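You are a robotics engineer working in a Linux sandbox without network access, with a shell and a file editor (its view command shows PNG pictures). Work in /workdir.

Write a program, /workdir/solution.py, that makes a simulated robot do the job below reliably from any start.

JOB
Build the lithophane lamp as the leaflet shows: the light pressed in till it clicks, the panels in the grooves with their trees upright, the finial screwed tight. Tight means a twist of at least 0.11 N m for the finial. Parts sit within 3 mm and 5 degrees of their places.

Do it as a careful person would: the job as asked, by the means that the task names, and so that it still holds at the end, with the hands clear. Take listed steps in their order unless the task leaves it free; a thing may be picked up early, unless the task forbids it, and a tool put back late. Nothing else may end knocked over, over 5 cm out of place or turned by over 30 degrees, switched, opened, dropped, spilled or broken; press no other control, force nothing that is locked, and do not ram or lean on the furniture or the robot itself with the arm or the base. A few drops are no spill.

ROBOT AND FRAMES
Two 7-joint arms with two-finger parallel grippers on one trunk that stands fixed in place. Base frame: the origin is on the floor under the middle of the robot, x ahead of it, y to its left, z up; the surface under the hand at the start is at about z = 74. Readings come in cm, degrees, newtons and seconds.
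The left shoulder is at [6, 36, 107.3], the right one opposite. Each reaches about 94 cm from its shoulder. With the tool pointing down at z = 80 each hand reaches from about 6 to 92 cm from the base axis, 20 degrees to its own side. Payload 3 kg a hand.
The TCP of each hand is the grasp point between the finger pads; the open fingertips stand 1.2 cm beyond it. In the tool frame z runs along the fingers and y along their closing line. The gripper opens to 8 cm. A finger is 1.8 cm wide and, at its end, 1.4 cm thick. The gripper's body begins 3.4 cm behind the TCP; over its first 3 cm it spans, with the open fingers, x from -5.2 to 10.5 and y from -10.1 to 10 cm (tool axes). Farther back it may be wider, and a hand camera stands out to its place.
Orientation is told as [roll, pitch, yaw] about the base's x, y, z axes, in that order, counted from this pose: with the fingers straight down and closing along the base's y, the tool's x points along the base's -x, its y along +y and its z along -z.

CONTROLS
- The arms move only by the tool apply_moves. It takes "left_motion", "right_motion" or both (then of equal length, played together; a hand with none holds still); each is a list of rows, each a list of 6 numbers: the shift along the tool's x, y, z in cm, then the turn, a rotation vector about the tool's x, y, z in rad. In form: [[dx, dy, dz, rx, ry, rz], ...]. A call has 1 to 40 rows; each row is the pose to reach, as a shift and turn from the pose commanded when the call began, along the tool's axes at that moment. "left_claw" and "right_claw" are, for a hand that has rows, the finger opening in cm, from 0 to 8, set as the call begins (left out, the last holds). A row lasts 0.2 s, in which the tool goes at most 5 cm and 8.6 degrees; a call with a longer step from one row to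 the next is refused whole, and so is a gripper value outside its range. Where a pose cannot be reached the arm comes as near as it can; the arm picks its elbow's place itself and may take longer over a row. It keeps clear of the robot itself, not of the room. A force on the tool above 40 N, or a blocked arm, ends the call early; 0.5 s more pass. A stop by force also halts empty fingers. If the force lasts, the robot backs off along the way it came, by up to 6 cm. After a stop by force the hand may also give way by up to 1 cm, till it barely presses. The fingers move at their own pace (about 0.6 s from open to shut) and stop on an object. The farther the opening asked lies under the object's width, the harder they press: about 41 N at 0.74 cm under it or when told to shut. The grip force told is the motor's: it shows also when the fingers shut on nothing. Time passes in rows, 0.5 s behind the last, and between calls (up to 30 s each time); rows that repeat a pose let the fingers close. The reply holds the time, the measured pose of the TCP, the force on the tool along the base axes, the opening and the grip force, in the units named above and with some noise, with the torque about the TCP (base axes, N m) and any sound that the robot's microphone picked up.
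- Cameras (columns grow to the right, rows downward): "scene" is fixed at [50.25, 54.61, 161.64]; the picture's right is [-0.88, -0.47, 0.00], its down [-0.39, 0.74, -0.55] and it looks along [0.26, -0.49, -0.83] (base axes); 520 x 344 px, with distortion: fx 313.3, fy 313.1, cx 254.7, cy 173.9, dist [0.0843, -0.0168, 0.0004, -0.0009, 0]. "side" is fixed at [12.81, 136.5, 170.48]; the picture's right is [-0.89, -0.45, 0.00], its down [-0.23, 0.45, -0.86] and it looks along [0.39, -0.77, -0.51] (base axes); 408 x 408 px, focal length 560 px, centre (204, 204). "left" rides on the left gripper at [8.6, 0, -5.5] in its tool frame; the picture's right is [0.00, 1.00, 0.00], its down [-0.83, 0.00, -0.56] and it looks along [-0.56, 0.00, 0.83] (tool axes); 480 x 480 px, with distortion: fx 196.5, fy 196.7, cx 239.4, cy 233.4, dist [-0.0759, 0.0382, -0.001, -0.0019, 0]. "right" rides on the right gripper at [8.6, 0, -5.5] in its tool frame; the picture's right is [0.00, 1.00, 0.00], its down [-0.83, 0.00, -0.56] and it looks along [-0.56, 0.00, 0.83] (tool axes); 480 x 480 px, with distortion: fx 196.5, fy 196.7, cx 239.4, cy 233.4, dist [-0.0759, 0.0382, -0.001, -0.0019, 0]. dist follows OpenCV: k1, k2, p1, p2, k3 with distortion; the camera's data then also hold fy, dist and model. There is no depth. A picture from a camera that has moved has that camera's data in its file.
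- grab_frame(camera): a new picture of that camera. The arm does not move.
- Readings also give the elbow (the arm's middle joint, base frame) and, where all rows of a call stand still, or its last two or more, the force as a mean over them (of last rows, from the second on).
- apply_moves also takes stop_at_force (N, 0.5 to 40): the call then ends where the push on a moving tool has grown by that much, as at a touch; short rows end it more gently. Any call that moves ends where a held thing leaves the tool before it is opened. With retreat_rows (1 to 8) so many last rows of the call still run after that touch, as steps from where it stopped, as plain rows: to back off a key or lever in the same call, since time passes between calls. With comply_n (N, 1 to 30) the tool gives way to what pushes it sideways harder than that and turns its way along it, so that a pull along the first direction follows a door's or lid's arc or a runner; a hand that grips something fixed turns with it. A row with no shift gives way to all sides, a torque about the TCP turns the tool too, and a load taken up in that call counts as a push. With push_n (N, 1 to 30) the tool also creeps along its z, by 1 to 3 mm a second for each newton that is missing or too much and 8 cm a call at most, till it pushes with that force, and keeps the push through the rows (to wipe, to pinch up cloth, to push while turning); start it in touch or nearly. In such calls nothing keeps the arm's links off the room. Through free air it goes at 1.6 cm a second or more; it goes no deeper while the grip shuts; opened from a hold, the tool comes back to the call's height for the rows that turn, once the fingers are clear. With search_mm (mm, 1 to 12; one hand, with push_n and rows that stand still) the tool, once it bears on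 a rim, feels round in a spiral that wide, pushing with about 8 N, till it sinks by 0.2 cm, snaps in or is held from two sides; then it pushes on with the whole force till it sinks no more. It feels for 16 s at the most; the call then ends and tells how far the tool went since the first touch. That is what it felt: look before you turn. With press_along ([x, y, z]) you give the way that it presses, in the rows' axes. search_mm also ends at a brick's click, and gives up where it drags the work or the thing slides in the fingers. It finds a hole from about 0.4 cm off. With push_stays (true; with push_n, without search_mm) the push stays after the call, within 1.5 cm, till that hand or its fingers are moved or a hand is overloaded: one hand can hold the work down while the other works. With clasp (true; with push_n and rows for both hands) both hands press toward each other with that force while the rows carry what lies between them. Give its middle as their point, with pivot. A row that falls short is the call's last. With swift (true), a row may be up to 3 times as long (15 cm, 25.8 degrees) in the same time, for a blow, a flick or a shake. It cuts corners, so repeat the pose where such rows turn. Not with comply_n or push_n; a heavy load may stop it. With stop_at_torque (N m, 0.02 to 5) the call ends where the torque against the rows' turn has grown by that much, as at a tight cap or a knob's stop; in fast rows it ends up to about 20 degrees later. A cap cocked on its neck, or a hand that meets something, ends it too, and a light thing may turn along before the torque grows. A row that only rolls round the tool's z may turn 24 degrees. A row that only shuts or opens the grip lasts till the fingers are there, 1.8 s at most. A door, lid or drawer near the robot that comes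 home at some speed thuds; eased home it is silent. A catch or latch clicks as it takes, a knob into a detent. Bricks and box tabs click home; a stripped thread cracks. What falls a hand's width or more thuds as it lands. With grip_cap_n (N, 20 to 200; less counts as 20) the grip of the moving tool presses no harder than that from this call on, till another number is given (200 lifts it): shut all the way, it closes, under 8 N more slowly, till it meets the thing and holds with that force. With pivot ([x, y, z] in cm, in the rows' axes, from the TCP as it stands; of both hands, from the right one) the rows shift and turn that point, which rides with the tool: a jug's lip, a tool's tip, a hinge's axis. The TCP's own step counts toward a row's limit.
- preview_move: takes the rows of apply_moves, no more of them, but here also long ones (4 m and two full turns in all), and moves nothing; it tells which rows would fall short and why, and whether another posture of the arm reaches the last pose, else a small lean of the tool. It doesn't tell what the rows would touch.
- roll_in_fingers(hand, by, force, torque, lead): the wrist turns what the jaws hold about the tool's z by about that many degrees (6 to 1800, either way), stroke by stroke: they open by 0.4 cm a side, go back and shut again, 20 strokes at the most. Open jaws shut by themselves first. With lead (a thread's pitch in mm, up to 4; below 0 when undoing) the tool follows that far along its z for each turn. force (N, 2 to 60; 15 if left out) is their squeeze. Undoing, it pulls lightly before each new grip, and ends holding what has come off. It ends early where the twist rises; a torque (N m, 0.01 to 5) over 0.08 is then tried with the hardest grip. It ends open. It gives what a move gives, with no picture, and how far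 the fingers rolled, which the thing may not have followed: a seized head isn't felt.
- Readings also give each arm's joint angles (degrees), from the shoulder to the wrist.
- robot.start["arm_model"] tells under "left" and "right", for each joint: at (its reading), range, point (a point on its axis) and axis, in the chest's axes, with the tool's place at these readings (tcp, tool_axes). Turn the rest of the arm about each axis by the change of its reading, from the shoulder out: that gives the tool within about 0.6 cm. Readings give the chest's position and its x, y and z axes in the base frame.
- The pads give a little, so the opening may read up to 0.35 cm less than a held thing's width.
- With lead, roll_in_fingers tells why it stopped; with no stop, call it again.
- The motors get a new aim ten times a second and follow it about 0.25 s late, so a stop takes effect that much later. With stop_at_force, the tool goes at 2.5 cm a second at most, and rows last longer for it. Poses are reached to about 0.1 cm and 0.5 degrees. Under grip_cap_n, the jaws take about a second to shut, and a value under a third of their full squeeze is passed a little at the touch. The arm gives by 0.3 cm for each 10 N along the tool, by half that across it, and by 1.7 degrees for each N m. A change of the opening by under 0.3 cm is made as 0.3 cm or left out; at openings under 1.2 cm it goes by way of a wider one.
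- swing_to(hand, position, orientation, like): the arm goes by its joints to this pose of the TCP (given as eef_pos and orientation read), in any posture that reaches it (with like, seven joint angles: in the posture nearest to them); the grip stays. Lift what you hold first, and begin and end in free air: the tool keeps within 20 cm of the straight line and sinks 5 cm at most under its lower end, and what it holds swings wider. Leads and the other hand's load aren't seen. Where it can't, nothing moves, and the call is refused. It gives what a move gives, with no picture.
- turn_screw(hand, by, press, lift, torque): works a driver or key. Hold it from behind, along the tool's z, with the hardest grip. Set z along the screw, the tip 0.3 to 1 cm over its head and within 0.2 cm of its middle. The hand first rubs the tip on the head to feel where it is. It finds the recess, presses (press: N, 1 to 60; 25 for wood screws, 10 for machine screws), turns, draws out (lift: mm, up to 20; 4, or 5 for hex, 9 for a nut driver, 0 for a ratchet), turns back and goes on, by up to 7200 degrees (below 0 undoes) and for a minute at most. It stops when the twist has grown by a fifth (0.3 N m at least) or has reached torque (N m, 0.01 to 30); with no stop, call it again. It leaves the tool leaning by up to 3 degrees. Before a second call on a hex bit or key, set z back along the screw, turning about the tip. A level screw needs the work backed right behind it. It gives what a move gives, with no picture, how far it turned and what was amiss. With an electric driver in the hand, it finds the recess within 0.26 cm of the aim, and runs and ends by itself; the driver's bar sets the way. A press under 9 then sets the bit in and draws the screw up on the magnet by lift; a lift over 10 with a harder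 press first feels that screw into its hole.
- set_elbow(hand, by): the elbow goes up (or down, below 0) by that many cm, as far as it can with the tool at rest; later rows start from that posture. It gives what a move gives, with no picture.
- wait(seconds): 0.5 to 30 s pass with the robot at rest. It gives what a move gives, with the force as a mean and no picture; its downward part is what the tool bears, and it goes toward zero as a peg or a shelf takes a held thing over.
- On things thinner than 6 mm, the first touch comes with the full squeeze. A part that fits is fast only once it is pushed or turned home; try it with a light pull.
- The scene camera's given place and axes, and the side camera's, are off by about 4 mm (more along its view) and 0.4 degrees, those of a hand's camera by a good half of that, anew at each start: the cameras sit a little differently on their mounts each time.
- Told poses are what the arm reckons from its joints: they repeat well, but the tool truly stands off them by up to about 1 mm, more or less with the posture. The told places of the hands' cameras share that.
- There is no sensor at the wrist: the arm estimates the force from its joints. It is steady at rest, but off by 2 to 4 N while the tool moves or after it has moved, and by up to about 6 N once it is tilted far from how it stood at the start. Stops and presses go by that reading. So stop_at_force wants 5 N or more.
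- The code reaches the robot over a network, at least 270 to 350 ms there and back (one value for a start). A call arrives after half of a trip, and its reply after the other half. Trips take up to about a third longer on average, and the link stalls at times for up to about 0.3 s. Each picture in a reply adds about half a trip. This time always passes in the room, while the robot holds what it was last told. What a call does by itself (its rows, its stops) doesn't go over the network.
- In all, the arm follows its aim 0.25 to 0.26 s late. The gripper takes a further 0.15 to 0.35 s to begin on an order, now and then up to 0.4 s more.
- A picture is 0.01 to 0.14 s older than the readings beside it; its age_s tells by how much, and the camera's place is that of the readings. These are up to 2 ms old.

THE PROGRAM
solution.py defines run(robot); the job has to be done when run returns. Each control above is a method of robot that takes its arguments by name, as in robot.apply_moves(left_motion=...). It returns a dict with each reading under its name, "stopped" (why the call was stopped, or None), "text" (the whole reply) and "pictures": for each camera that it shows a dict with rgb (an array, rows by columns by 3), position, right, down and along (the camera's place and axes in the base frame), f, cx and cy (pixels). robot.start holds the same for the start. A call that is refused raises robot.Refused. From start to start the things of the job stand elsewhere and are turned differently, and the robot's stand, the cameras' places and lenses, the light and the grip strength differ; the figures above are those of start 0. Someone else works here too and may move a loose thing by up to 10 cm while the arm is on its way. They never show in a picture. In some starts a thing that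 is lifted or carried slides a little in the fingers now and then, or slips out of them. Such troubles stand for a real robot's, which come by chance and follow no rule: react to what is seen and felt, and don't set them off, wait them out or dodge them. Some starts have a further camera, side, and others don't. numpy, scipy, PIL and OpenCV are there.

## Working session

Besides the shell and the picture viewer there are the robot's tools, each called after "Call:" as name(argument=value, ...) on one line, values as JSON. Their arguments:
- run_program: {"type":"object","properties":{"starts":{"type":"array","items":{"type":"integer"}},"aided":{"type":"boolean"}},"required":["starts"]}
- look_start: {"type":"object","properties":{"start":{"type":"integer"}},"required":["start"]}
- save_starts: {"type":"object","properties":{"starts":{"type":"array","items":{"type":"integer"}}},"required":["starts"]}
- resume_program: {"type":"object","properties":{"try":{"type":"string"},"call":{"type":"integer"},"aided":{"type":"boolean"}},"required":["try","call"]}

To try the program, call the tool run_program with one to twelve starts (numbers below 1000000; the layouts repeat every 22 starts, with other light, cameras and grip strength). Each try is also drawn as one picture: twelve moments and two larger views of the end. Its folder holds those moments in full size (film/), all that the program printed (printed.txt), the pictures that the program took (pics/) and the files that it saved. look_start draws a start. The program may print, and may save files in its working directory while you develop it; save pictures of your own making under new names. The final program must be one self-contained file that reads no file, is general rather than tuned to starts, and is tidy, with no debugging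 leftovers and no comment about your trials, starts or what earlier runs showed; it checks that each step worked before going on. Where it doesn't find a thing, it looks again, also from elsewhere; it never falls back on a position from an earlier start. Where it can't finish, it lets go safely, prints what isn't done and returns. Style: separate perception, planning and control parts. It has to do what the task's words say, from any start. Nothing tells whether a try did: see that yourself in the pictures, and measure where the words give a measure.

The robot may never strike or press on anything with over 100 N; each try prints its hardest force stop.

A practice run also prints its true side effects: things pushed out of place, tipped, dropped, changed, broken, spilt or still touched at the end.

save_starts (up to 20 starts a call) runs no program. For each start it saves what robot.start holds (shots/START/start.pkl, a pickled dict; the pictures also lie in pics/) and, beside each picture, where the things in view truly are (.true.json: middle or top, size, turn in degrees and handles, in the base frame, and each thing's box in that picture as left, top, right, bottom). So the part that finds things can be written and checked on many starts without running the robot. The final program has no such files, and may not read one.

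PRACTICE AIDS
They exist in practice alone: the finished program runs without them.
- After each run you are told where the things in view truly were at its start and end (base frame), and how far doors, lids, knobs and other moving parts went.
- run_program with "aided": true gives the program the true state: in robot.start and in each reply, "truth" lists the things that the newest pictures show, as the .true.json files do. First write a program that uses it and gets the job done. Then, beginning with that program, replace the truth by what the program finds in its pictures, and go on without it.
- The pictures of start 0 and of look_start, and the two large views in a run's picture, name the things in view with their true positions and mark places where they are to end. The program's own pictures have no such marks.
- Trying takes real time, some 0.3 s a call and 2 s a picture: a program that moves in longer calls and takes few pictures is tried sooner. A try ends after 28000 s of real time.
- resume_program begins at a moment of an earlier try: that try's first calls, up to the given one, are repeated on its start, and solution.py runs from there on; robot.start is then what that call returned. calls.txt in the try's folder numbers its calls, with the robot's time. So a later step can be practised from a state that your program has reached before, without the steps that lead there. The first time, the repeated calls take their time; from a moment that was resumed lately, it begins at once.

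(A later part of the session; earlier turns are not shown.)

```bash
cd /workdir; cat src/10_geometry.py src/20_shapes.py src/30_fit.py
```

```text
"""Builds the lithophane lamp: the light, four posts, four panels, the roof and the finial.

Perception fits edge models of the parts to pictures from the hand cameras. Planning chooses tool
poses that are within reach and clear of the known parts. Control moves one arm at a time, and by
feel wherever it may touch. The job takes the leaflet's steps in order, checks each of them, and
looks again and repeats a step when a part has slipped or been moved.
"""

import functools
import itertools
import re
import typing

import cv2
import numpy as np
from scipy.spatial import ConvexHull
from scipy.spatial.transform import Rotation

# --------------------------------------------------------------------------------------
# Geometry (cm and degrees; a pose is a 4 x 4 matrix)
# --------------------------------------------------------------------------------------

TOOL_DOWN = np.diag([-1.0, 1.0, -1.0, 1.0])
CORNERS = [(1, 1), (1, -1), (-1, -1), (-1, 1)]
SIDES = [(1, 0), (0, -1), (-1, 0), (0, 1)]


def shift(x=0.0, y=0.0, z=0.0):
    pose = np.eye(4)
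    pose[:3, 3] = x, y, z
    return pose


def turn(axes, degrees):
    pose = np.eye(4)
    pose[:3, :3] = Rotation.from_euler(axes, degrees, degrees=True).as_matrix()
    return pose


def upright(position, yaw=0.0):
    return shift(*position) @ turn("z", yaw)


def raised(pose, by):
    return shift(z=by) @ pose


def at_height(pose, z):
    return raised(pose, z - pose[2, 3])


def from_row(row):
    """The pose for a shift and a rotation vector (rad)."""
    pose = shift(*row[:3])
    pose[:3, :3] = Rotation.from_rotvec(row[3:]).as_matrix()
    return pose


def to_row(pose):
    return np.r_[pose[:3, 3], Rotation.from_matrix(pose[:3, :3]).as_rotvec()]


def swing_to(axis):
    """The least rotation vector that turns z into an axis."""
    return unit(np.cross((0, 0, 1), axis)) * np.arctan2(length(axis[:2]), axis[2])


def relative(frame, pose):
    return np.linalg.solve(frame, pose)


def apply(pose, points):
    return np.asarray(points, float) @ pose[:3, :3].T + pose[:3, 3]


def local(pose, points):
    return (np.asarray(points, float) - pose[:3, 3]) @ pose[:3, :3]


def place(pose):
    return pose[:3, 3].copy()


def heading(vector):
    return float(np.degrees(np.arctan2(vector[1], vector[0])))


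def yaw_of(pose):
    return wrap(heading(pose[:3, 1]) - 90)


def lean_of(pose):
    return float(np.degrees(np.arccos(np.clip(pose[2, 2], -1, 1))))


def wrap(angle, period=360.0):
    return (angle + period / 2) % period - period / 2


def length(vector):
    return np.linalg.norm(vector, axis=-1)


def unit(vector):
    return vector / (length(vector)[..., None] + 1e-12)


# --------------------------------------------------------------------------------------
# The kit: every shape stands on z = 0 with its axis through the origin
# --------------------------------------------------------------------------------------

# Colours as the mean and the scatter of log(R / G), log(G / B) and log(brightness / median).
BROWN = (0.30, 0.27, -0.8), (0.13, 0.16, 1.0)
BLACK = (0.07, 0.13, -1.5), (0.16, 0.20, 0.7)
CREAM = (0.08, 0.21, -0.3), (0.11, 0.12, 1.0)
WHITE = (0.04, 0.16, 0.4), (0.09, 0.16, 0.6)
GOLD = (0.20, 0.80, 0.0), (0.16, 0.30, 1.0)
TABLE_HUE = (-0.01, 0.03)

POST_PITCH = 4.05
MOON_HEIGHT = 6.15
TREE = [[(0, 3.95), (0.37, 2.45)], [(0.27, 2.45), (0.58, 1.63)], [(0.38, 1.63), (0.79, 0.81)],
        [(0.47, 0.81), (1, 0), (0, 0)]]


def rectangle(half_x, half_y, z, x=0.0, y=0.0):
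    return [(x + i * half_x, y + j * half_y, z) for i, j in CORNERS]


def circle(radius, z, sides=32):
    angles = np.linspace(0, 2 * np.pi, sides, endpoint=False)
    return [(radius * np.cos(a), radius * np.sin(a), z) for a in angles]


def hull(points):
    """The bounding planes of a convex solid."""
    return np.unique(ConvexHull(points).equations.round(6), axis=0)


class Shape:
    """A part as sampled edges, turned surfaces and the convex solids that hide things."""

    SPACING = 0.25

    def __init__(self, name, height=0.0, symmetry=0, colour=None):
        self.name, self.height, self.symmetry, self.colour = name, height, symmetry, colour
        self.edges = np.zeros((0, 6))
        self.profile = np.zeros((0, 4))
        self.solids = []

    def _samples(self, start, end):
        start, span = np.array(start, float), np.subtract(end, start)
        count = max(1, round(length(span) / self.SPACING))
        return [np.r_[start + span * (k + 0.5) / count, unit(span)] for k in range(count)]

    def line(self, *points):
        for start, end in zip(points, points[1:]):
            self.edges = np.vstack([self.edges, self._samples(start, end)])

    def loop(self, points):
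        self.line(*points, points[0])

    def solid(self, points):
        self.solids.append(hull(points))

    def block(self, lower, upper):
        self.solid(lower + upper)
        self.loop(lower)
        self.loop(upper)
        for pair in zip(lower, upper):
            self.line(*pair)

    def turned(self, *profile):
        for start, end in zip(profile, profile[1:]):
            self.profile = np.vstack([self.profile, self._samples(start, end)])
            self.solid(circle(*start, 16) + circle(*end, 16))

    def inside(self):
        """A few points well within the outline."""
        return 0.55 * self.edges[::len(self.edges) // 16, :3] + 0.45 * np.array([0, 0, self.height / 2])

    def outline(self, eye):
        """Edge points and their directions, with the contours of turned surfaces from eye."""
        r, z, dr, dz = self.profile.T
        cosine = (r + dr / dz * (eye[2] - z)) / max(length(eye[:2]), 1e-6)
        rows = [self.edges]
        for side in (-1, 1):
            angle = np.arctan2(eye[1], eye[0]) + side * np.arccos(np.clip(cosine, -1, 1))
            c, s = np.cos(angle), np.sin(angle)
            rows.append(np.c_[r * c, r * s, z, dr * c, dr * s, dz][abs(cosine) < 1])
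        rows = np.vstack(rows)
        return rows[:, :3], rows[:, 3:]


def base_shape():
    shape = Shape("base", 2.4, 90, BROWN)
    deck, socket, pocket, notch, top = 5.5, 1.05, 3.4, 2.6, shape.height
    shape.block(rectangle(5.6, 5.6, 0), rectangle(5.6, 5.6, 1.2))
    shape.loop(rectangle(deck, deck, top))
    shape.loop(circle(2.45, 1.8))
    shape.loop(circle(2.75, 1.8))
    near, far = POST_PITCH - socket, POST_PITCH + socket
    walls = [(far, deck, -deck, deck), (pocket, deck, -near, near),
             (notch, deck, notch, near), (notch, deck, -near, -notch)]
    for angle in (0, 90, 180, 270):
        quarter = turn("z", angle)
        shape.loop(apply(quarter, rectangle(socket, socket, top, POST_PITCH, POST_PITCH)))
        shape.line(*apply(quarter, [(notch, -notch, top), (pocket, -notch, top),
                                    (pocket, notch, top), (notch, notch, top)]))
        for x0, x1, y0, y1 in walls:
            shape.solid(apply(quarter, list(itertools.product((x0, x1), (y0, y1), (1.1, top)))))
    return shape


def light_shape():
    shape = Shape("light", 2.0, 0, WHITE)
    shape.turned((2.3, 0), (2.3, 1.9))
    for radius, z in ((2.3, 0), (2.3, 1.9), (1.9, 2.0)):
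        shape.loop(circle(radius, z))
    return shape


def post_shape():
    shape = Shape("post", 10.0, 90, BLACK)
    for i, j in CORNERS:
        foot, neck, top = ([(i * x, j * y, z) for x, y in ((groove, 0.9), (0.9, 0.9), (0.9, groove), (groove, groove))]
                           for groove, z in ((0.2, 0), (0.2, 9.5), (0.3, 10)))
        shape.solid(foot + neck + top)
        shape.line(*foot[:3])
        shape.loop(top)
        for corner in range(3):
            shape.line(foot[corner], neck[corner], top[corner])
    shape.loop(rectangle(0.3, 0.3, 10))
    shape.solid(rectangle(0.3, 0.3, 0) + rectangle(0.3, 0.3, 10))
    return shape


def panel_shape():
    shape = Shape("panel", 8.0, 180, CREAM)
    shape.block(rectangle(0.15, 3.55, 0), rectangle(0.15, 3.55, 8))
    for x in (-0.15, 0.15):
        shape.line((x, -3, 3), (x, -3, 7.63), (x, 3, 7.63), (x, 3, 3))
        shape.loop([(x, y, MOON_HEIGHT + z) for y, z, _ in circle(0.94, 0, 24)])
        for trunk, size in ((-1.92, 0.77), (0, 1), (1.92, 0.77)):
            for side, bough in itertools.product((-1, 1), TREE):
                shape.line(*[(x, trunk + side * size * y, 0.95 + size * z) for y, z in bough])
    return shape


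def roof_shape():
    shape = Shape("roof", 4.7, 90, BROWN)
    shape.solid(rectangle(5.3, 5.3, 0) + rectangle(5.3, 5.3, 1))
    shape.block(rectangle(5.63, 5.63, 1), rectangle(1.3, 1.3, 2.35))
    shape.block(rectangle(1.3, 1.3, 2.35), rectangle(1.3, 1.3, 3.8))
    shape.turned((0.36, 3.8), (0.36, 4.7))
    shape.loop(circle(0.36, 3.8, 12))
    return shape


def finial_shape():
    shape = Shape("finial", 3.1, 0, GOLD)
    shape.turned((1.24, 0), (1.24, 1.25), (0.62, 1.72), (0.81, 2.35), (0.16, 3.15))
    for radius, z in ((1.24, 0), (1.24, 1.25), (0.81, 2.35)):
        shape.loop(circle(radius, z, 24))
    return shape


def holder_shape(half_x, half_y, height):
    shape = Shape("holder")
    shape.block(rectangle(half_x, half_y, 0), rectangle(half_x, half_y, height))
    return shape


def hand_shape(gap):
    """The gripper as its own camera sees it, a little oversize."""
    shape = Shape("hand")
    shape.solid(rectangle(1.5, 11, -3.3) + rectangle(1.5, 11, -9))
    for side in (-1, 1):
        middle = side * (gap / 2 + 0.7)
        shape.solid(rectangle(1.05, 0.85, 1.35, 0, middle) + rectangle(1.05, 0.95, -0.9, 0, middle))
        shape.solid(rectangle(1.1, 0.6, -0.3, 0, middle + side * 0.6)
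                    + rectangle(1.3, 1.5, -3.6, 0, middle + side * 2.6))
    return shape


BASE, LIGHT, POST = base_shape(), light_shape(), post_shape()
PANEL, ROOF, FINIAL = panel_shape(), roof_shape(), finial_shape()
HOLDERS = {POST: holder_shape(1.33, 1.33, 1.2), PANEL: holder_shape(0.6, 4.0, 1.8)}


class Part:
    """A shape at a pose. support is the share of its visible edges that the pictures bear out."""

    def __init__(self, shape, pose):
        self.shape, self.pose, self.support = shape, pose, 0.0

    def point(self, x=0.0, y=0.0, z=0.0):
        return apply(self.pose, (x, y, z))

    def edge_points(self):
        return apply(self.pose, self.shape.edges[:, :3])

    def encloses(self, points, margin=0.0):
        """Which of the points lie within the part's bounding box."""
        extent, points = self.shape.edges[:, :3], local(self.pose, points)
        return np.all((points > extent.min(axis=0) - margin) & (points < extent.max(axis=0) + margin), axis=-1)

    def hides(self, points, eye):
        """Which of the points lie behind or inside this part, as seen from eye."""
        start = local(self.pose, points)
        ray = local(self.pose, eye) - start
        hidden = np.zeros(len(start), bool)
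        for planes in self.shape.solids:
            rate = ray @ planes[:, :3].T + 1e-12
            crossing = -(start @ planes[:, :3].T + planes[:, 3] + 0.02) / rate
            enter = np.where(rate < 0, crossing, 0).max(axis=1, initial=0)
            leave = np.where(rate > 0, crossing, 1).min(axis=1, initial=1)
            hidden |= enter < leave
        return hidden


def of_shape(shape, parts):
    return [part for part in parts if part.shape is shape]


def is_racked(part):
    return part.shape in HOLDERS and lean_of(part.pose) < 2


def joined(parts):
    """Several parts as one, at the pose of the first."""
    shape = Shape("lamp", symmetry=90)
    for part in parts:
        pose, edges = relative(parts[0].pose, part.pose), part.shape.edges
        shape.edges = np.vstack([shape.edges, np.c_[apply(pose, edges[:, :3]), edges[:, 3:] @ pose[:3, :3].T]])
        shape.solids += [planes @ np.linalg.inv(pose) for planes in part.shape.solids]
    return Part(shape, parts[0].pose)


def slab(top):
    """Hides what lies below a height, as the slots of the rack do."""
    shape = Shape("slab")
    shape.solid(rectangle(200, 200, 0) + rectangle(200, 200, top))
    return Part(shape, np.eye(4))


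class Handling(typing.NamedTuple):
    grip: float  # height of the TCP over the part's foot
    opening: float  # of the fingers on their way to the part
    width: float  # of the part between the fingers
    seat: float  # height of the seated part's foot over that of the base
    depth: float  # from where the part enters its seat down to where it sits
    enough: float  # how far it has to be in before it is let go
    rim: float  # height over the base's foot that the fingertips stay above


HANDLING = {LIGHT: Handling(2.0, 6.5, 4.5, 1.2, 0.6, -0.3, 2.4),
            POST: Handling(8.8, 4.0, 1.8, 1.2, 1.2, 0.6, 2.4),
            PANEL: Handling(7.5, 8.0, 7.1, 2.4, 8.8, 3.5, 11.2),
            ROOF: Handling(3.7, 5.0, 2.6, 10.5, 0.7, 0.4, 11.2),
            FINIAL: Handling(1.45, 4.5, 2.45, 14.3, 0.9, -0.3, 14.3)}
TABLE = 74.0
BOARD = TABLE + 0.6
RACK = slab(TABLE + 2.4)


# --------------------------------------------------------------------------------------
# Perception
# --------------------------------------------------------------------------------------

EDGE_DIRECTIONS = 12
NO_SHIFT = np.zeros((1, 3))


def spread(x, y, z, roll, pitch, yaw):
    """How far a pose may be off, along and about its own axes."""
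    return np.r_[x, y, z, np.radians([roll, pitch, yaw])] + 1e-5


def sample(image, pixels):
    pixels = np.atleast_2d(pixels[..., 0]), np.atleast_2d(pixels[..., 1])
    return cv2.remap(image, *np.float32(pixels), cv2.INTER_CUBIC, borderMode=cv2.BORDER_REPLICATE)


def clarity(step, brightness):
    """From 0 for grain to 1 for a plain edge."""
    return step ** 2 / (step ** 2 + (0.04 * (brightness + 60)) ** 2)


class Mount:
    """How a hand camera truly sits, in the axes of its told pose, and its colour cast."""

    def __init__(self, cast=0.0):
        self.pose, self.known, self.cast = np.eye(4), False, cast


class View:
    """One picture from a hand camera."""

    def __init__(self, picture, mount, hand):
        self.mount, self.hand = mount, hand
        self.told = shift(*picture["position"])
        axes = np.transpose([picture[axis] for axis in ("right", "down", "along")])
        self.told[:3, :3] = Rotation.from_matrix(axes).as_matrix()
        self.focal = np.array([picture["f"], picture.get("fy", picture["f"])])
        self.centre = np.array([picture["cx"], picture["cy"]])
        self.distortion = picture.get("dist", np.zeros(5))
        self.image = cv2.GaussianBlur(np.asarray(picture["rgb"], np.float32), (0, 0), 0.6)
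        self.size = np.array(self.image.shape[1::-1])

    @property
    def pose(self):
        return self.told @ self.mount.pose

    def project(self, points):
        x, y, depth = np.moveaxis(local(self.pose, points), -1, 0)
        x, y = x / np.maximum(depth, 0.1), y / np.maximum(depth, 0.1)
        k1, k2, p1, p2, k3 = self.distortion
        r2 = np.minimum(x * x + y * y, 4)
        gain = 1 + r2 * (k1 + r2 * (k2 + r2 * k3))
        bent = [x * gain + 2 * p1 * x * y + p2 * (r2 + 2 * x * x),
                y * gain + 2 * p2 * x * y + p1 * (r2 + 2 * y * y)]
        return np.stack(bent, -1) * self.focal + self.centre

    def rates(self, points):
        """Pixels that each point moves for a centimetre along each base axis."""
        return (self.project(points[:, None] + 0.01 * np.eye(3)) - self.project(points)[:, None]) / 0.01

    def shows(self, points, parts=()):
        """Which points are in the frame and hidden neither by the hand nor by the parts."""
        pixels = self.project(points)
        shown = np.all((pixels > 5) & (pixels < self.size - 6), axis=-1)
        for part in [self.hand, *parts]:
            shown[shown] = ~part.hides(points[shown], place(self.pose))
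        return shown

    def edges(self, part, others=()):
        """The part's visible edge points, their normals in the picture and their weights."""
        points, directions = part.shape.outline(local(part.pose, place(self.pose)))
        ahead, points = apply(part.pose, points + 0.01 * directions), apply(part.pose, points)
        tangents = (self.project(ahead) - self.project(points)) / 0.01
        shown = self.shows(points, {part, *others})
        weights = np.minimum(length(tangents) * Shape.SPACING / 3, 1)
        return points[shown], unit(tangents[shown])[:, ::-1] * (1, -1), weights[shown]

    def edge_maps(self):
        """For each direction, how much more edge there is at a pixel than round it."""
        brightness = length(self.image)
        maps = []
        for angle in np.arange(EDGE_DIRECTIONS) * np.pi / EDGE_DIRECTIONS:
            y, x = np.mgrid[-4:5, -4:5]
            across, along = x * np.cos(angle) + y * np.sin(angle), y * np.cos(angle) - x * np.sin(angle)
            kernel = across * np.exp(-across ** 2 - along ** 2 / 8)
            step = length(cv2.filter2D(self.image, -1, kernel / np.sum(kernel * across)))
            maps.append(step)
        maps = np.array(maps)
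        maps = clarity(maps, brightness) * (maps / (maps.max(axis=0) + 1e-6)) ** 4
        return np.array([cv2.GaussianBlur(m, (0, 0), 0.6) - cv2.GaussianBlur(m, (0, 0), 4) for m in maps])

    def wide_maps(self):
        """The same for an edge that may be two pixels and one direction off."""
        maps = np.max([np.roll(self.edge_maps, k, axis=0) * (1 - 0.2 * abs(k)) for k in (-1, 0, 1)], axis=0)
        maps = [cv2.dilate(m, np.ones((3, 3))) for m in maps]
        return np.array([cv2.GaussianBlur(m, (0, 0), 1) - cv2.GaussianBlur(m, (0, 0), 8) for m in maps])

    def _cells(self, pixels):
        cells = np.clip(pixels + 0.5, 0, self.size - 1).astype(int)
        return cells[..., 1], cells[..., 0]

    def evidence(self, pixels, normals, wide=False):
        bins = np.round(np.arctan2(normals[:, 1], normals[:, 0]) / np.pi * EDGE_DIRECTIONS).astype(int)
        return (self.wide_maps if wide else self.edge_maps)[(bins % EDGE_DIRECTIONS, *self._cells(pixels))]

    def hues(self):
        red, green, blue = np.moveaxis(np.log(self.image + 8), -1, 0)
        brightness = length(self.image) + 1
        return np.dstack([red - green, green - blue, np.log(brightness / np.median(brightness))])

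    def hues_at(self, points):
        return self.hues[self._cells(self.project(points))]

    def likeness(self, points, colour):
        """From 0 to 1, how much the picture has this colour at each point."""
        return np.exp(-0.5 * length((self.hues_at(points) - self.mount.cast - colour[0]) / colour[1]) ** 2)

    def best_slide(self, pixels, normals, weights, reach):
        """The shift of a whole outline, by up to reach pixels, that meets the most edges."""
        slides = np.mgrid[-reach:reach + 1, -reach:reach + 1].reshape(2, -1).T
        scores = self.evidence(pixels + slides[:, None], normals) @ weights
        return slides[np.argmax(scores * (1 - 0.2 * (length(slides) / reach) ** 2))]

    def match(self, pixels, normals):
        """The offset from each pixel to the nearest edge along its normal, and that edge's clarity."""
        offsets = np.arange(-3.5, 3.6, 0.5)
        across = pixels[:, None] + normals[:, None] * offsets[:, None]
        along = normals[:, None, ::-1] * (1, -1)
        colours = np.mean([sample(self.image, across + along * k) for k in range(-2, 3)], axis=0)
        light = np.maximum(colours, 0) ** 1.4
        step = length(light[:, 2:] - light[:, :-2])
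        before, middle, after, offsets = step[:, :-2], step[:, 1:-1], step[:, 2:], offsets[2:-2]
        clear = clarity(length(colours[:, 3:-1] - colours[:, 1:-3]), length(colours[:, 2:-2]))
        clear *= (middle >= before) & (middle > after)
        best = np.arange(len(pixels)), np.argmax(clear * np.exp(-(offsets / 2) ** 2), axis=1)
        peak = 0.25 * (after - before)[best] / np.maximum((2 * middle - before - after)[best], 1e-6)
        return offsets[best[1]] + np.clip(peak, -0.25, 0.25), clear[best]


def edge_scores(views, part, shifts=NO_SHIFT, others=(), most=1000, way=None):
    """How well the pictures bear out the part's edges, for each shift of it.

    With a way, only the edges that cross it count.
    """
    total, weight = np.zeros(len(shifts)), 10.0
    for view in views:
        points, normals, weights = view.edges(part, others)
        if way is not None:
            weights = weights * np.sum(unit(way @ view.rates(points)) * normals, axis=1) ** 2
        stride = len(points) // most + 1
        pixels = view.project(points[::stride] + shifts[:, None])
        total += view.evidence(pixels, normals[::stride]) @ weights[::stride] * stride
        weight += weights[::stride].sum() * stride
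    return total / weight


def colour_scores(views, part, shifts=NO_SHIFT):
    """How well the pictures bear out the part's colour, for each shift of it."""
    points = apply(part.pose, part.shape.inside()) + shifts[:, None]
    total, weight = 0.0, 3.0
    for view in views:
        shown = view.shows(points)
        total += np.sum(view.likeness(points, part.shape.colour) * shown, axis=1)
        weight += shown.sum(axis=1)
    return total / weight


def fit(views, free, others=(), reach=0):
    """Moves parts and camera mounts until the model edges lie on the edges in the pictures.

    free maps each Part or Mount to its spread about the pose that it has now; the outlines
    may be off by up to reach pixels to begin with.
    """
    parts = [item for item in free if isinstance(item, Part)]
    slots = {item: slice(6 * k, 6 * k + 6) for k, item in enumerate(free)}
    priors = {item: item.pose for item in free}
    stiffness = np.concatenate(list(free.values())) ** -2.0
    for search, tolerance in ((reach, 2), (reach, 2), (reach // 2, 2), (0, 1.5), (0, 1.2), (0, 1), (0, 1), (0, 1)):
        normal = np.diag(stiffness)
        pull = -stiffness * np.concatenate([to_row(relative(priors[item], item.pose)) for item in free])
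        for part in parts:
            for view in views:
                points, normals, weights = view.edges(part, [*parts, *others])
                if not len(points):
                    continue
                pixels = view.project(points)
                slide = view.best_slide(pixels, normals, weights, search) if search else np.zeros(2)
                offset, clear = view.match(pixels + slide, normals)
                weights = weights * clear / (1 + (offset / tolerance) ** 2) ** 2
                gradient = np.einsum("nij,nj->ni", view.rates(points), normals)
                jacobian = np.zeros((len(points), len(stiffness)))
                for item, frame, sign in ((part, part.pose, 1), (view.mount, view.pose, -1)):
                    if item in slots:
                        push = sign * gradient @ frame[:3, :3]
                        jacobian[:, slots[item]] = np.c_[push, np.cross(local(frame, points), push)]
                normal += jacobian.T @ (jacobian * weights[:, None])
                pull += jacobian.T @ ((offset + normals @ slide) * weights)
        step = np.linalg.solve(normal, pull)
        for item, slot in slots.items():
            item.pose = item.pose @ from_row(step[slot])
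    for part in parts:
        part.support = edge_scores(views, part, others=[*parts, *others])[0]
```

```bash
cd /workdir; cat src/40_find.py src/42_fallen.py src/45_lamp.py
```

```text
def grid(low, high, step):
    """Level shifts that cover a rectangle."""
    return np.mgrid[low[0]:high[0] + 1e-6:step, low[1]:high[1] + 1e-6:step, 0:1].reshape(3, -1).T


def square(radius, step):
    return grid((-radius, -radius), (radius, radius), step)


def colour_cast(views):
    """How far a camera's hues are off, going by the bare table in front of the robot."""
    points = grid((50, -35), (68, 45), 1) + (0, 0, TABLE)
    hues = np.vstack([view.hues_at(points[view.shows(points)]) for view in views])
    return np.r_[np.median(hues[:, :2], axis=0) - TABLE_HUE, 0]


def search(views, shape, height, low, high, others=(), count=4):
    """The likeliest parts of this shape that stand at a height within a rectangle, best first."""
    spots = grid(low, high, 1.2)
    colours = colour_scores(views, Part(shape, shift(z=height)), spots)
    chosen = np.flatnonzero(colours > 0.2)
    if shape.symmetry:  # it has to be tried at many yaws, so only where its colour fits best
        chosen = chosen[colours[chosen] > 0.6 * colours.max()]
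        chosen = chosen[np.argsort(-colours[chosen])[:900]]
    fine = grid((-0.45, -0.45), (0.45, 0.45), 0.3)
    blocks = spots[chosen] // 7.2
    width = length(shape.edges[:, :2]).max()
    candidates = []
    for block in np.unique(blocks, axis=0):
        members = chosen[np.all(blocks == block, axis=1)]
        middle = spots[members].mean(axis=0)
        shifts = (spots[members, None] + fine - middle).reshape(-1, 3)
        for yaw in np.arange(0, shape.symmetry or 1, min(15, 40 / width)):
            part = Part(shape, upright(middle + (0, 0, height), yaw))
            scores = edge_scores(views, part, shifts, others, most=100).reshape(len(members), -1)
            candidates += [(row.max() * (0.5 + colours[member]), *(spots[member] + fine[row.argmax()])[:2], yaw)
                           for member, row in zip(members, scores)]
    found, tried = [], []
    for _, x, y, yaw in sorted(candidates, reverse=True):
        if len(found) < count and all(length(spot - (x, y)) > 2.2 for spot in tried):
            part = Part(shape, upright((x, y, height), yaw))
            found.append(part if relocate(views, part, 1.0, 0.02, others) else None)
            tried += [np.array([x, y]), part.point()[:2]]
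    return [part for part in found if part]


def picture_contrast(views, panel):
    """How much brighter than the sky the moon is, and how much darker the treetops are."""
    moon = [(y, MOON_HEIGHT) for y in (-0.5, 0.5, -1.4, 1.4)]
    trees = [(y, 2.9) for y in (-1, 1, 0, 0)]
    ratios = []
    for view in views:
        x = 0.15 * np.sign(local(panel.pose, place(view.pose))[0])
        for spots in (moon, trees):
            points = apply(panel.pose, [(x, y, z) for y, z in spots])
            if view.shows(points).all():
                levels = np.log(length(sample(view.image, view.project(points))[0]) + 10)
                ratios.append(min(levels[:2] - levels[2:]))
    return np.median(ratios) if ratios else 0.0


def looks_right(views, part):
    """Whether the part's colour is there, and a panel's picture the right way up."""
    return colour_scores(views, part)[0] > 0.25 and (part.shape is not PANEL or picture_contrast(views, part) > 0.02)


def is_seen(views, part):
    return part.support > 0.12 and looks_right(views, part)


def is_in_most(views, part):
    return np.median([edge_scores([view], part, others=[RACK] * is_racked(part))[0] for view in views]) > 0.04


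def snap(views, part, shifts, yaws=(0,), others=()):
    """Moves a part by that shift and yaw at which its edges are borne out best."""
    trials = [Part(part.shape, part.pose @ turn("z", yaw)) for yaw in yaws]
    scores = np.array([edge_scores(views, trial, shifts, others, most=200) for trial in trials])
    trial, best = np.unravel_index(scores.argmax(), scores.shape)
    part.pose = shift(*shifts[best]) @ trials[trial].pose


def slide(views, part, low, high, others=()):
    """Moves a part along its axis, by low to high, to where its edges are borne out best."""
    way = part.pose[:3, 2]
    shifts = np.arange(low, high, 0.04)[:, None] * way
    part.pose = shift(*shifts[edge_scores(views, part, shifts, others, way=way).argmax()]) @ part.pose


def relocate(views, part, radius, height_spread, others=()):
    """Fits a standing part within a radius of its last place; tells whether it is there."""
    yaws = range(-42, 43, 7) if part.shape is POST else range(-6, 7, 3) if part.shape.symmetry else [0]
    snap(views, part, square(radius, 0.1), yaws, others)
    fit(views, {part: spread(0.2, 0.2, height_spread, 0.2, 0.2, 5 if part.shape.symmetry else 0)}, others)
    return is_seen(views, part)


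def directions(count, lowest):
    """Unit vectors spread evenly over the sphere, from straight up down to a height."""
    k = np.arange(count) + 0.5
    z, angle = 1 - (1 - lowest) * k / count, k * np.pi * (3 - np.sqrt(5))
    return np.c_[np.sqrt(1 - z * z)[:, None] * np.c_[np.cos(angle), np.sin(angle)], z]


def attitudes(shape, step=7.5):
    """All ways that a shape can be turned, from upright to a little past lying."""
    for axis in directions(round(27000 / step ** 2), -0.3):
        swing = from_row(np.r_[0, 0, 0, swing_to(axis)])
        for spin in np.arange(0, shape.symmetry or 1, step * 4 / length(shape.edges[:, :2]).max()):
            yield swing @ turn("z", spin) @ shift(z=-shape.height / 2)


class Volume:
    """For each cell of the space round a spot, how well the pictures bear out an edge or a colour there."""

    CELL, RADIUS, MARGIN, LEVELS = 0.3, 18.0, 6.0, 13
    WAYS = directions(50, 0)

    def __init__(self, views, spot, colour, others):
        self.corner = np.r_[spot[:2] - self.RADIUS, TABLE - 0.3]
        self.size = np.round(np.array([2 * self.RADIUS, 2 * self.RADIUS, 15.5]) / self.CELL).astype(int)
        cells = self.corner + np.indices(self.size).reshape(3, -1).T * self.CELL
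        layers = np.zeros((len(self.WAYS) + 1, len(cells)), np.float32)
        for view in views:
            pixels, rates = view.project(cells), view.rates(cells)
            for layer, way in zip(layers, self.WAYS):
                layer += view.evidence(pixels, (way @ rates)[:, ::-1] * (1, -1), wide=True)
            layers[-1] += view.likeness(cells, colour)
        for part in others:
            layers[:, part.encloses(cells, 0.5)] = -0.2
        self.layers = layers.reshape(-1, *self.size).transpose(0, 3, 1, 2).copy() / len(views)

    def best_place(self, shape, attitude):
        """The best score of a shape that rests on or a little over the table, so turned, and its pose there."""
        edges = shape.edges[np.linspace(0, len(shape.edges) - 1, 70).astype(int)]
        points = apply(attitude, np.vstack([edges[:, :3], shape.inside()]))
        ways = abs(edges[:, 3:] @ attitude[:3, :3].T @ self.WAYS.T).argmax(axis=1)
        lift = np.array([self.MARGIN, self.MARGIN, -apply(attitude, shape.edges[:, :3])[:, 2].min()])
        span = self.size[0] - round(2 * self.MARGIN / self.CELL)
        sums = np.zeros((2, self.LEVELS, span, span), np.float32)
        cells = np.round((points + lift) / self.CELL).astype(int)
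        for way, (x, y, z) in itertools.zip_longest(ways, cells, fillvalue=-1):  # the last layer holds the colour
            sums[int(way < 0)] += self.layers[way, z:z + self.LEVELS, x:x + span, y:y + span]
        scores = sums[0] / len(ways) * (0.5 + sums[1] / (len(points) - len(ways)))
        z, x, y = np.unravel_index(scores.argmax(), scores.shape)
        return scores.max(), shift(*self.corner + lift + np.array([x, y, z]) * self.CELL) @ attitude


def settle(views, part, others, shakes):
    """Fits a part that may lie any way, shaking it out of poor fits; tells whether it is there."""
    middle = shift(z=part.shape.height / 2)
    play = spread(0.25, 0.25, 0.25, 4, 4, 16 if part.shape is POST else 4 if part.shape.symmetry else 0)
    shaker = np.random.default_rng(0)
    part.support = -1
    for shake in range(shakes + 1):
        jolt = from_row(shaker.normal(0, play) * bool(shake))
        trial = Part(part.shape, part.pose @ middle @ jolt @ np.linalg.inv(middle))
        fit(views, {trial: 1.5 * play}, others, 4)
        slide(views, trial, -1.5, 1.5, others)
        fit(views, {trial: play}, others)
        if trial.support > part.support:
            part.pose, part.support = trial.pose, trial.support
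    return is_seen(views, part)


def locate_closely(views, part, others):
    """Fits a part near its last pose, standing if it can be; tells whether the last picture shows it there."""
    shape, top = part.shape, part.point(z=part.shape.height)
    trials = []
    if lean_of(part.pose) < 5:
        trials.append(Part(shape, upright(top, yaw_of(part.pose)) @ shift(z=-shape.height)))
        relocate(views, trials[0], 1.5, 0.3, others + [RACK] * (shape in HOLDERS))
    if not trials or trials[0].support < (0.23 if shape is POST else 0.2):
        tips = SIDES + CORNERS if trials and shape is POST else []
        for tip in [(0, 0), *tips]:
            trials.append(Part(shape, part.pose @ turn("xy", 14 * np.array(tip))))
            settle(views, trials[-1], others, 1 if tips else 8)
    best = max(trials, key=lambda trial: trial.support)
    if not is_seen(views, best) or edge_scores(views[-1:], best, others=others)[0] < 0.14:
        return False
    part.pose, part.support = best.pose, best.support
    return True


def has_room(part, others):
    """Whether a part lies neither in the table nor in another part."""
    middle = part.point(z=part.shape.height / 2)
    return part.edge_points()[:, 2].min() > TABLE - 0.5 and not any(other.encloses(middle) for other in others)


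def search_fallen(views, shape, spot, others):
    """The parts of this shape that stand, lean or lie near the spot where one fell, best first."""
    volume = Volume(views, spot, shape.colour, others)
    candidates = sorted((volume.best_place(shape, attitude) for attitude in attitudes(shape)), key=lambda c: -c[0])
    standing = search(views, shape, BOARD, spot - 1.2, spot + 1.2, others + [RACK], 1)
    tried, found = [], [part for part in standing if has_room(part, others)]
    for _, pose in candidates[:2000]:
        part = Part(shape, pose)
        ends = apply(pose, [(0, 0, 0), (0, 0, shape.height)])
        if len(tried) < 12 and all(length(ends - other).max() > 1.2 for other in tried) and looks_right(views, part):
            tried.append(ends)
            if shape is POST and lean_of(pose) > 75 and length(ends[1] - spot) < length(ends[0] - spot):
                part.pose = pose @ shift(z=shape.height) @ turn("x", 180)  # a post topples away from its foot
            if settle(views, part, others, 2) and has_room(part, others):
                found.append(part)
    return sorted(found, key=lambda part: -part.support)


class Lamp:
    """The base and what has been built onto it, in that order."""

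    def __init__(self):
        self.parts = []

    @property
    def base(self):
        return self.parts[0]

    def count(self, shape):
        return len(of_shape(shape, self.parts))

    def covers(self, point):
        return bool(self.parts) and abs(local(self.base.pose, point)[:2]).max() < 6

    def move_to(self, pose):
        change = pose @ np.linalg.inv(self.base.pose)
        for part in self.parts:
            part.pose = change @ part.pose

    def track(self, views, radius, others=(), mounts=()):
        """Fits the lamp near its last place, and with it any camera mounts; tells whether it is there."""
        whole = joined(self.parts)
        if radius > 2:
            snap(views, whole, square(radius, 0.3), range(-45, 46, 4), others)
            radius = 1
        snap(views[:2], whole, square(radius, 0.1), np.arange(-8 * radius, 8 * radius + 1, 2), others)
        free = {mount: spread(0.2, 0.2, 0.35, 0.25, 0.25, 0.25) for mount in mounts}
        fit(views, {whole: spread(0.5, 0.5, 0.05, 0.1, 0.1, 3), **free}, others, 14 if mounts else 0)
        if min(edge_scores([view], whole, others=others)[0] for view in views) < 0.125:
            return False
        self.move_to(whole.pose)
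        return True

    def refine(self, views):
        """Fits each built part within the play of its seat."""
        fit(views, {part: spread(0.1, 0.1, 0.1, 0.7, 0.7, 2 if part.shape.symmetry else 0) for part in self.parts[1:]},
            [self.base])

    def seat_of(self, shape, spot):
        """Where a part belongs."""
        x, y = spot
        return self.base.pose @ upright((x * POST_PITCH, y * POST_PITCH, HANDLING[shape].seat), 90 * (y != 0))

    def free_spots(self, shape, point):
        """The seats for a shape that are still empty, those farthest from a point first, above all sideways."""
        spots = {POST: CORNERS, PANEL: SIDES}.get(shape, [(0, 0)])
        seats = {spot: place(self.seat_of(shape, spot)) for spot in spots}
        taken = [part.point() for part in of_shape(shape, self.parts)]
        return sorted((spot for spot in spots if all(length(foot - seats[spot]) > 2 for foot in taken)),
                      key=lambda spot: -length((seats[spot] - point) * (1, 1.5, 0)))

    def entry_of(self, shape, spot):
        """Where a part enters its seat, going by the parts that guide it as they stand."""
        entry = raised(self.seat_of(shape, spot), HANDLING[shape].depth)
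        kind, count = {PANEL: (POST, 2), ROOF: (POST, 4), FINIAL: (ROOF, 1)}.get(shape, (None, 0))
        tops = sorted((part.point(z=kind.height) for part in of_shape(kind, self.parts)),
                      key=lambda top: length(top - place(entry)))
        if tops:
            entry[:2, 3] = np.mean(tops[:count], axis=0)[:2]
        return entry


class Bench:
    """What is known of the table: the lamp, the loose parts, emptied holders, and where parts were lost."""

    def __init__(self):
        self.lamp, self.loose, self.holders, self.lost = Lamp(), [], [], []

    def things(self, *but):
        return [part for part in self.loose + self.lamp.parts + self.holders if part not in but]

    def missing(self, shape):
        return (4 if shape in HOLDERS else 1) - len(of_shape(shape, self.things()))

    def remember(self, shape, found):
        """Keeps the best sightings apart from the lamp, as many as there are such parts left, the nearest first."""
        sightings = found + of_shape(shape, self.loose)
        self.loose = [part for part in self.loose if part.shape is not shape]
        for part in sorted(sightings, key=lambda part: -part.support):
            apart = all(length(part.point() - other.point()) > 3 for other in of_shape(shape, self.loose))
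            if apart and self.missing(shape) and not self.lamp.covers(part.point()):
                self.loose.append(part)
        self.loose.sort(key=lambda part: part.point()[0])

    def lose(self, part):
        self.loose.remove(part)
        self.lost.insert(0, part)

    def forget_rack(self):
        self.loose, self.holders = [part for part in self.loose if not is_racked(part)], []
```

```bash
cd /workdir; cat src/50_plan.py src/60_control.py
```

```text
# --------------------------------------------------------------------------------------
# Planning
# --------------------------------------------------------------------------------------

SHOULDER = {"left": np.array([6.0, 36.0, 107.3]), "right": np.array([6.0, -36.0, 107.3])}
OUTWARD = {"left": 1, "right": -1}
ELBOW_RISE = np.array([0.0, 0.0, 25.0])
ARM_LENGTH = 70.5
ROW_TURN = 7.5
TRAVEL_HEIGHT = TABLE + 22.5
MIDDLE = 4.0
CAMERA_PLACE = np.array([8.6, 0.0, -5.5])
CAMERA_AXIS = np.array([-0.56, 0.0, 0.83])


def tool_pose(position, yaw=0.0, tilt=0.0):
    """Fingers down and the camera on the robot's side; tilt swings the fingers outward."""
    return upright(position, yaw) @ turn("y", -tilt) @ TOOL_DOWN


def bearing(side, position):
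    return heading(position - SHOULDER[side])


def nearer_side(position, sides=SHOULDER):
    return min(sides, key=lambda side: length(position - SHOULDER[side]))


def wrist_roll(side, pose):
    """About how far the last joint stands from the middle of its range."""
    return wrap(heading(local(pose, SHOULDER[side] + ELBOW_RISE)) + 45 * OUTWARD[side])


def stretch(side, pose):
    """The distance from the shoulder to the wrist."""
    x, y, z = local(pose, SHOULDER[side])
    return np.hypot(np.hypot(x, y) - 8.8, z + 20.7)


def inward(side, position):
    """The level direction from a position to the shoulder."""
    return unit((SHOULDER[side] - position) * (1, 1, 0))


def reachable(side, pose, reserve=0):
    return (stretch(side, pose) < ARM_LENGTH - reserve and abs(wrist_roll(side, pose)) < 155
            and pose[:3, 2] @ inward(side, place(pose)) > -0.68)


def drawn_in(side, pose):
    """The pose, brought nearer if the arm is too short for it."""
    return shift(*1.1 * max(stretch(side, pose) - ARM_LENGTH, 0) * inward(side, place(pose))) @ pose


def straight_path(side, start, goal, step):
    """Poses from start to goal, one for each row, turning the way that the wrist allows."""
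    change = relative(start, goal)
    rolls = wrist_roll(side, start), wrist_roll(side, goal)

    def poses(count):
        for share in np.arange(1, count + 1) / count:
            pose = start @ from_row(share * np.r_[place(change), swing_to(change[:3, 2])])
            yield pose @ turn("z", wrist_roll(side, pose) - np.interp(share, (0, 1), rolls))

    fastest = 10 * max(length(to_row(relative(*pair))[3:]) for pair in itertools.pairwise([start, *poses(10)]))
    return list(poses(int(max(length(place(change)) / step, np.degrees(fastest) / ROW_TURN)) + 1))


def viewpoint(target, yaw, distance, tilt=0.0):
    """The tool pose that aims the hand camera at a point."""
    return tool_pose(target, yaw, tilt) @ shift(*-(CAMERA_PLACE + distance * CAMERA_AXIS))


def floor_at(points):
    """The height that the gripper's body stays above: bare table nearby, then the boards, and things all round."""
    x, y = points[:, 0], points[:, 1]
    return TABLE + np.where(x < 66, 0, np.where((x < 95) & (y > -36.5), 2.4, 9))


def tip_drop(pose):
    """How far the fingertips reach below the TCP."""
    return 1.2 * abs(pose[2, 2]) + 0.9 * abs(pose[2, 0])


def clearance(pose, opening, obstacles):
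    """The least distance from the gripper to the edges of some parts, and from its body to the floor."""
    points = local(pose, np.vstack([(0, 0, 0), *(part.edge_points() for part in obstacles)]))
    points[:, 1] = abs(points[:, 1])
    body = [((-5.2, -10.1, -40), (3.5, 10.1, -3.4)), ((0, -3.5, -40), (10.5, 3.5, -3.4))]
    fingers = [((-1.2, 0, -3.4), (1.2, opening / 2 + 3.5, -1.0)), ((-0.9, 0, -1.0), (0.9, opening / 2 + 1.4, 1.2))]
    corners = apply(pose, [corner for box in body for corner in itertools.product(*zip(*box))])
    return min(np.min(corners[:, 2] - floor_at(corners)),
               *(length(points - np.clip(points, low, high)).min() for low, high in body + fingers))


def best_pose(options, opening, obstacles, suits=None):
    """Of some (side, tool pose) that suit, the one that is clear of things, near to plumb and easy to reach."""
    rated = []
    for side, pose in options:
        room = min(clearance(pose, opening, obstacles), 1.5)
        off_line = (wrist_roll(side, pose) - 35 * OUTWARD[side]) / 70
        cost = lean_of(pose @ TOOL_DOWN) / 10 + off_line ** 2 + length(place(pose) - SHOULDER[side]) / 10
        if room > 0.05:
            rated.append((cost - 3 * room, (side, pose)))
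    return next(filter(suits, (option for _, option in sorted(rated, key=lambda rating: rating[0]))), None)


def approaches(frames, top, tilts=range(-60, 53, 4), bite=2.0):
    """Every (side, tool pose) at some frames that comes from above and can be lifted to a height.

    The fingertips go no farther than bite below a frame.
    """
    for side, frame, tilt in itertools.product(SHOULDER, frames, tilts):
        pose = frame @ tool_pose((0, 0, 0), tilt=tilt)
        pose = raised(pose, max(tip_drop(pose) - bite, 0))
        if pose[2, 2] < -0.6 and reachable(side, pose) and reachable(side, at_height(pose, top)):
            yield side, pose


def is_lying(pose):
    return lean_of(pose) > 55


def bite_of(part):
    return {POST: 0.6, PANEL: 0.35}.get(part.shape, 2.0) if is_lying(part.pose) else 2.0


def grip_frames(part):
    """A part's poses with y along each line that the fingers can close on; they roll a lying post level."""
    pose = part.pose
    if part.shape is POST and is_lying(pose):
        pose = pose @ turn("z", wrap(heading(pose[2]), 90))
    return [pose @ turn("z", yaw) for yaw in symmetric_yaws(part.shape)]


def grasps(part):
    """The ways to take a part so that it can be put in."""
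    frames = [frame @ shift(z=HANDLING[part.shape].grip) for frame in grip_frames(part)]
    return approaches(frames, TRAVEL_HEIGHT, bite=bite_of(part))


def makeshift_grasps(part):
    """The ways to take a fallen part anywhere along its length."""
    heights = np.arange(1, part.shape.height) if is_lying(part.pose) else []
    frames = [frame @ shift(z=z) for frame in grip_frames(part) for z in heights]
    return approaches(frames, TRAVEL_HEIGHT, range(-180, 180, 10), bite_of(part))


def is_ready(shape, grip):
    """Whether a part is held near its top, and so that the hand comes from above when it is upright."""
    return local(grip, (0, 0, 0))[2] > HANDLING[shape].grip - 1 and grip[2, 2] < -0.45


def sink_of(lamp, shape, entered):
    """How far the tool may go down from the pose at which a held part enters its seat."""
    lowest = lamp.base.point(z=HANDLING[shape].rim)[2] + 0.15 + tip_drop(entered)
    return min(HANDLING[shape].depth - 0.05, entered[2, 3] - lowest)


def plan_insertion(bench, side, shape, grip, reserve=0):
    """The first free seat that a part can be put into as it is gripped, and its pose on entering, if there is any."""
    lamp, obstacles = bench.lamp, bench.loose if shape in (LIGHT, FINIAL) else bench.things()
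    for spot in lamp.free_spots(shape, SHOULDER[side]):
        ways = [lamp.entry_of(shape, spot) @ turn("z", yaw) @ np.linalg.inv(grip) for yaw in symmetric_yaws(shape)]
        ends = [(side, raised(pose, -sink_of(lamp, shape, pose))) for pose in ways if reachable(side, pose, reserve)]
        choice = best_pose(ends, 0, obstacles)
        if choice and is_ready(shape, grip):
            return spot, at_height(choice[1], ways[0][2, 3]) @ grip
    return None


def plan_grasp(bench, part):
    """The best (side, tool pose) to take a loose part, if it can be so that it goes in without a new grip."""
    def goes_in(option):
        return plan_insertion(bench, option[0], part.shape, relative(option[1], part.pose), reserve=1)

    opening, obstacles = HANDLING[part.shape].opening, bench.things(part)
    return (best_pose(grasps(part), opening, obstacles, goes_in)
            or best_pose(makeshift_grasps(part), opening, obstacles)
            or best_pose(makeshift_grasps(part), opening, bench.things(part, *bench.holders))
            or best_pose(grasps(part), opening, obstacles))


def lay_downs(side, shape, grip):
    """The ways to lay a held post or panel on the bare table so that it can be taken anew."""
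    height = TABLE + shape.edges[:, 0].max()
    for yaw, tip in itertools.product(range(0, 360, 30), (-90, 90)):
        middle = upright((54, MIDDLE + 25 * OUTWARD[side], height), yaw) @ turn("y", tip)
        lying = Part(shape, middle @ shift(z=-shape.height / 2))
        pose = lying.pose @ np.linalg.inv(grip)
        if pose[2, 2] < -0.6 and reachable(side, pose) and any(hand == side for hand, _ in grasps(lying)):
            yield side, pose


def way_out(frame):
    """The direction in which a part is lifted, and against which the fingers come to it."""
    return unit((0, 0, 1) - frame[2, 1] * frame[:3, 1]) if is_lying(frame) else frame[:3, 2]


def symmetric_yaws(shape):
    return range(0, 360, shape.symmetry or 15)


def squared(part, pose):
    """The same pose of a symmetric part, told so that its y axis lies nearest to that of another pose."""
    change = yaw_of(relative(part.pose, pose))
    if part.shape.symmetry:
        change -= wrap(change, part.shape.symmetry)
    return part.pose @ turn("z", change)


# --------------------------------------------------------------------------------------
# Control
# --------------------------------------------------------------------------------------

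class Trouble(Exception):
    """A step did not go as planned."""


class Slipped(Trouble):
    """The held part has left the fingers."""


class LampMoved(Trouble):
    """The lamp does not stand where it was last seen."""


class Link:
    """The robot, its latest readings, and whether the last catch that was heard took or let go."""

    def __init__(self, robot):
        self.robot, self.readings = robot, dict(robot.start)
        self.latched = self.sprung = False

    def call(self, control, **arguments):
        try:
            reply = getattr(self.robot, control)(**arguments)
        except self.robot.Refused as refusal:
            raise Trouble(f"the robot refused: {refusal}") from refusal
        self.readings.update(reply)
        for sound in re.findall("snap|click|pop", str(reply.get("heard"))):
            self.latched, self.sprung = sound != "pop", sound == "pop"
        return reply


class Arm:
    """One arm with its gripper and camera. aim is the pose that it was last told to hold."""

    def __init__(self, link, side):
        self.link, self.side, self.mount = link, side, Mount()
        self.aim = self.pose

    def reading(self, name):
        return np.array(self.link.readings[f"{self.side}_{name}"])

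    @property
    def pose(self):
        return shift(*self.reading("eef_pos")) @ turn("xyz", self.reading("orientation")) @ TOOL_DOWN

    @property
    def gap(self):
        return float(self.reading("finger_gap"))

    @property
    def force(self):
        return length(self.reading("force"))

    def holds(self, shape):
        return abs(self.gap - HANDLING[shape].width) < 0.4

    def look(self):
        picture = self.link.call("grab_frame", camera=self.side)["pictures"][self.side]
        return View(picture, self.mount, Part(hand_shape(self.gap), self.pose))

    def _play(self, poses, claw=None, **options):
        """Sends one call; tells whether it ran to its end rather than to a touch."""
        options[f"{self.side}_motion"] = [to_row(relative(self.aim, pose)).round(5).tolist() for pose in poses]
        if claw is not None:
            options[f"{self.side}_claw"] = claw
        stopped = self.link.call("apply_moves", **options)["stopped"]
        error = to_row(relative(poses[-1], self.pose))
        if self.force > 8 and not stopped:
            self.aim = poses[-1]
        elif stopped or length(error[:3]) > 0.45 or length(error[3:]) > 0.02:
            self.aim = self.pose
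        elif not np.allclose(self.aim, poses[-1]):
            self.aim = poses[-1] @ from_row(error / 3)
        if stopped and "left the tool" in stopped:
            raise Slipped("the part slipped out of the fingers")
        if stopped and "stop_at_force" not in options:
            raise Trouble(f"the {self.side} hand met something")
        return not stopped

    def move(self, *goals, step=3.5, **options):
        poses = [self.aim]
        for goal in goals:
            poses += straight_path(self.side, poses[-1], goal, step) + [goal]
        return all(self._play(straight_path(self.side, self.aim, poses[k], step) + poses[k + 1:k + 21], **options)
                   for k in range(1, len(poses), 21))

    def set_fingers(self, opening):
        """Shuts or opens the fingers; where they open against something, they come off it again."""
        self._play([self.aim] * 6, claw=opening)
        if self.gap < opening - 0.3:
            self._play([self.aim] * 6, claw=max(self.gap - 0.5, 0))

    def shut_gently(self):
        """Meets what is between the fingers slowly, and only then grips it hard."""
        for cap in (20, 200):
            self._play([self.aim] * 7, claw=0, grip_cap_n=cap)

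    def feel(self, goal, step=0.3, force=6):
        """Moves slowly until it touches something; tells whether it came through without."""
        return self.move(goal, step=step, stop_at_force=force)

    def travel(self, goal, **options):
        """Goes up, across above everything on the table, and down."""
        height = max(TRAVEL_HEIGHT, min(goal[2, 3], self.aim[2, 3]))
        over = [at_height(pose, max(height, pose[2, 3])) for pose in (self.aim, goal)]
        self.move(*over, goal, **options)

    def roll(self, degrees, torque):
        """Screws what is between the fingers down; tells whether it came to resist."""
        reply = self.link.call("roll_in_fingers", hand=self.side, by=degrees, force=15, torque=torque, lead=1.25)
        self.aim = self.pose
        return bool(reply["stopped"])

    def twist(self, degrees):
        """Turns what is between the fingers a little, lets go, and tells the twist that it held against."""
        self.set_fingers(0)
        self._play([self.aim @ turn("z", angle) for angle in np.linspace(0, degrees, 12)])
        self.link.call("wait", seconds=1)
        loaded = self.reading("torque")[2]
        self.set_fingers(4)
        self.link.call("wait", seconds=1)
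        return loaded - self.reading("torque")[2]
```

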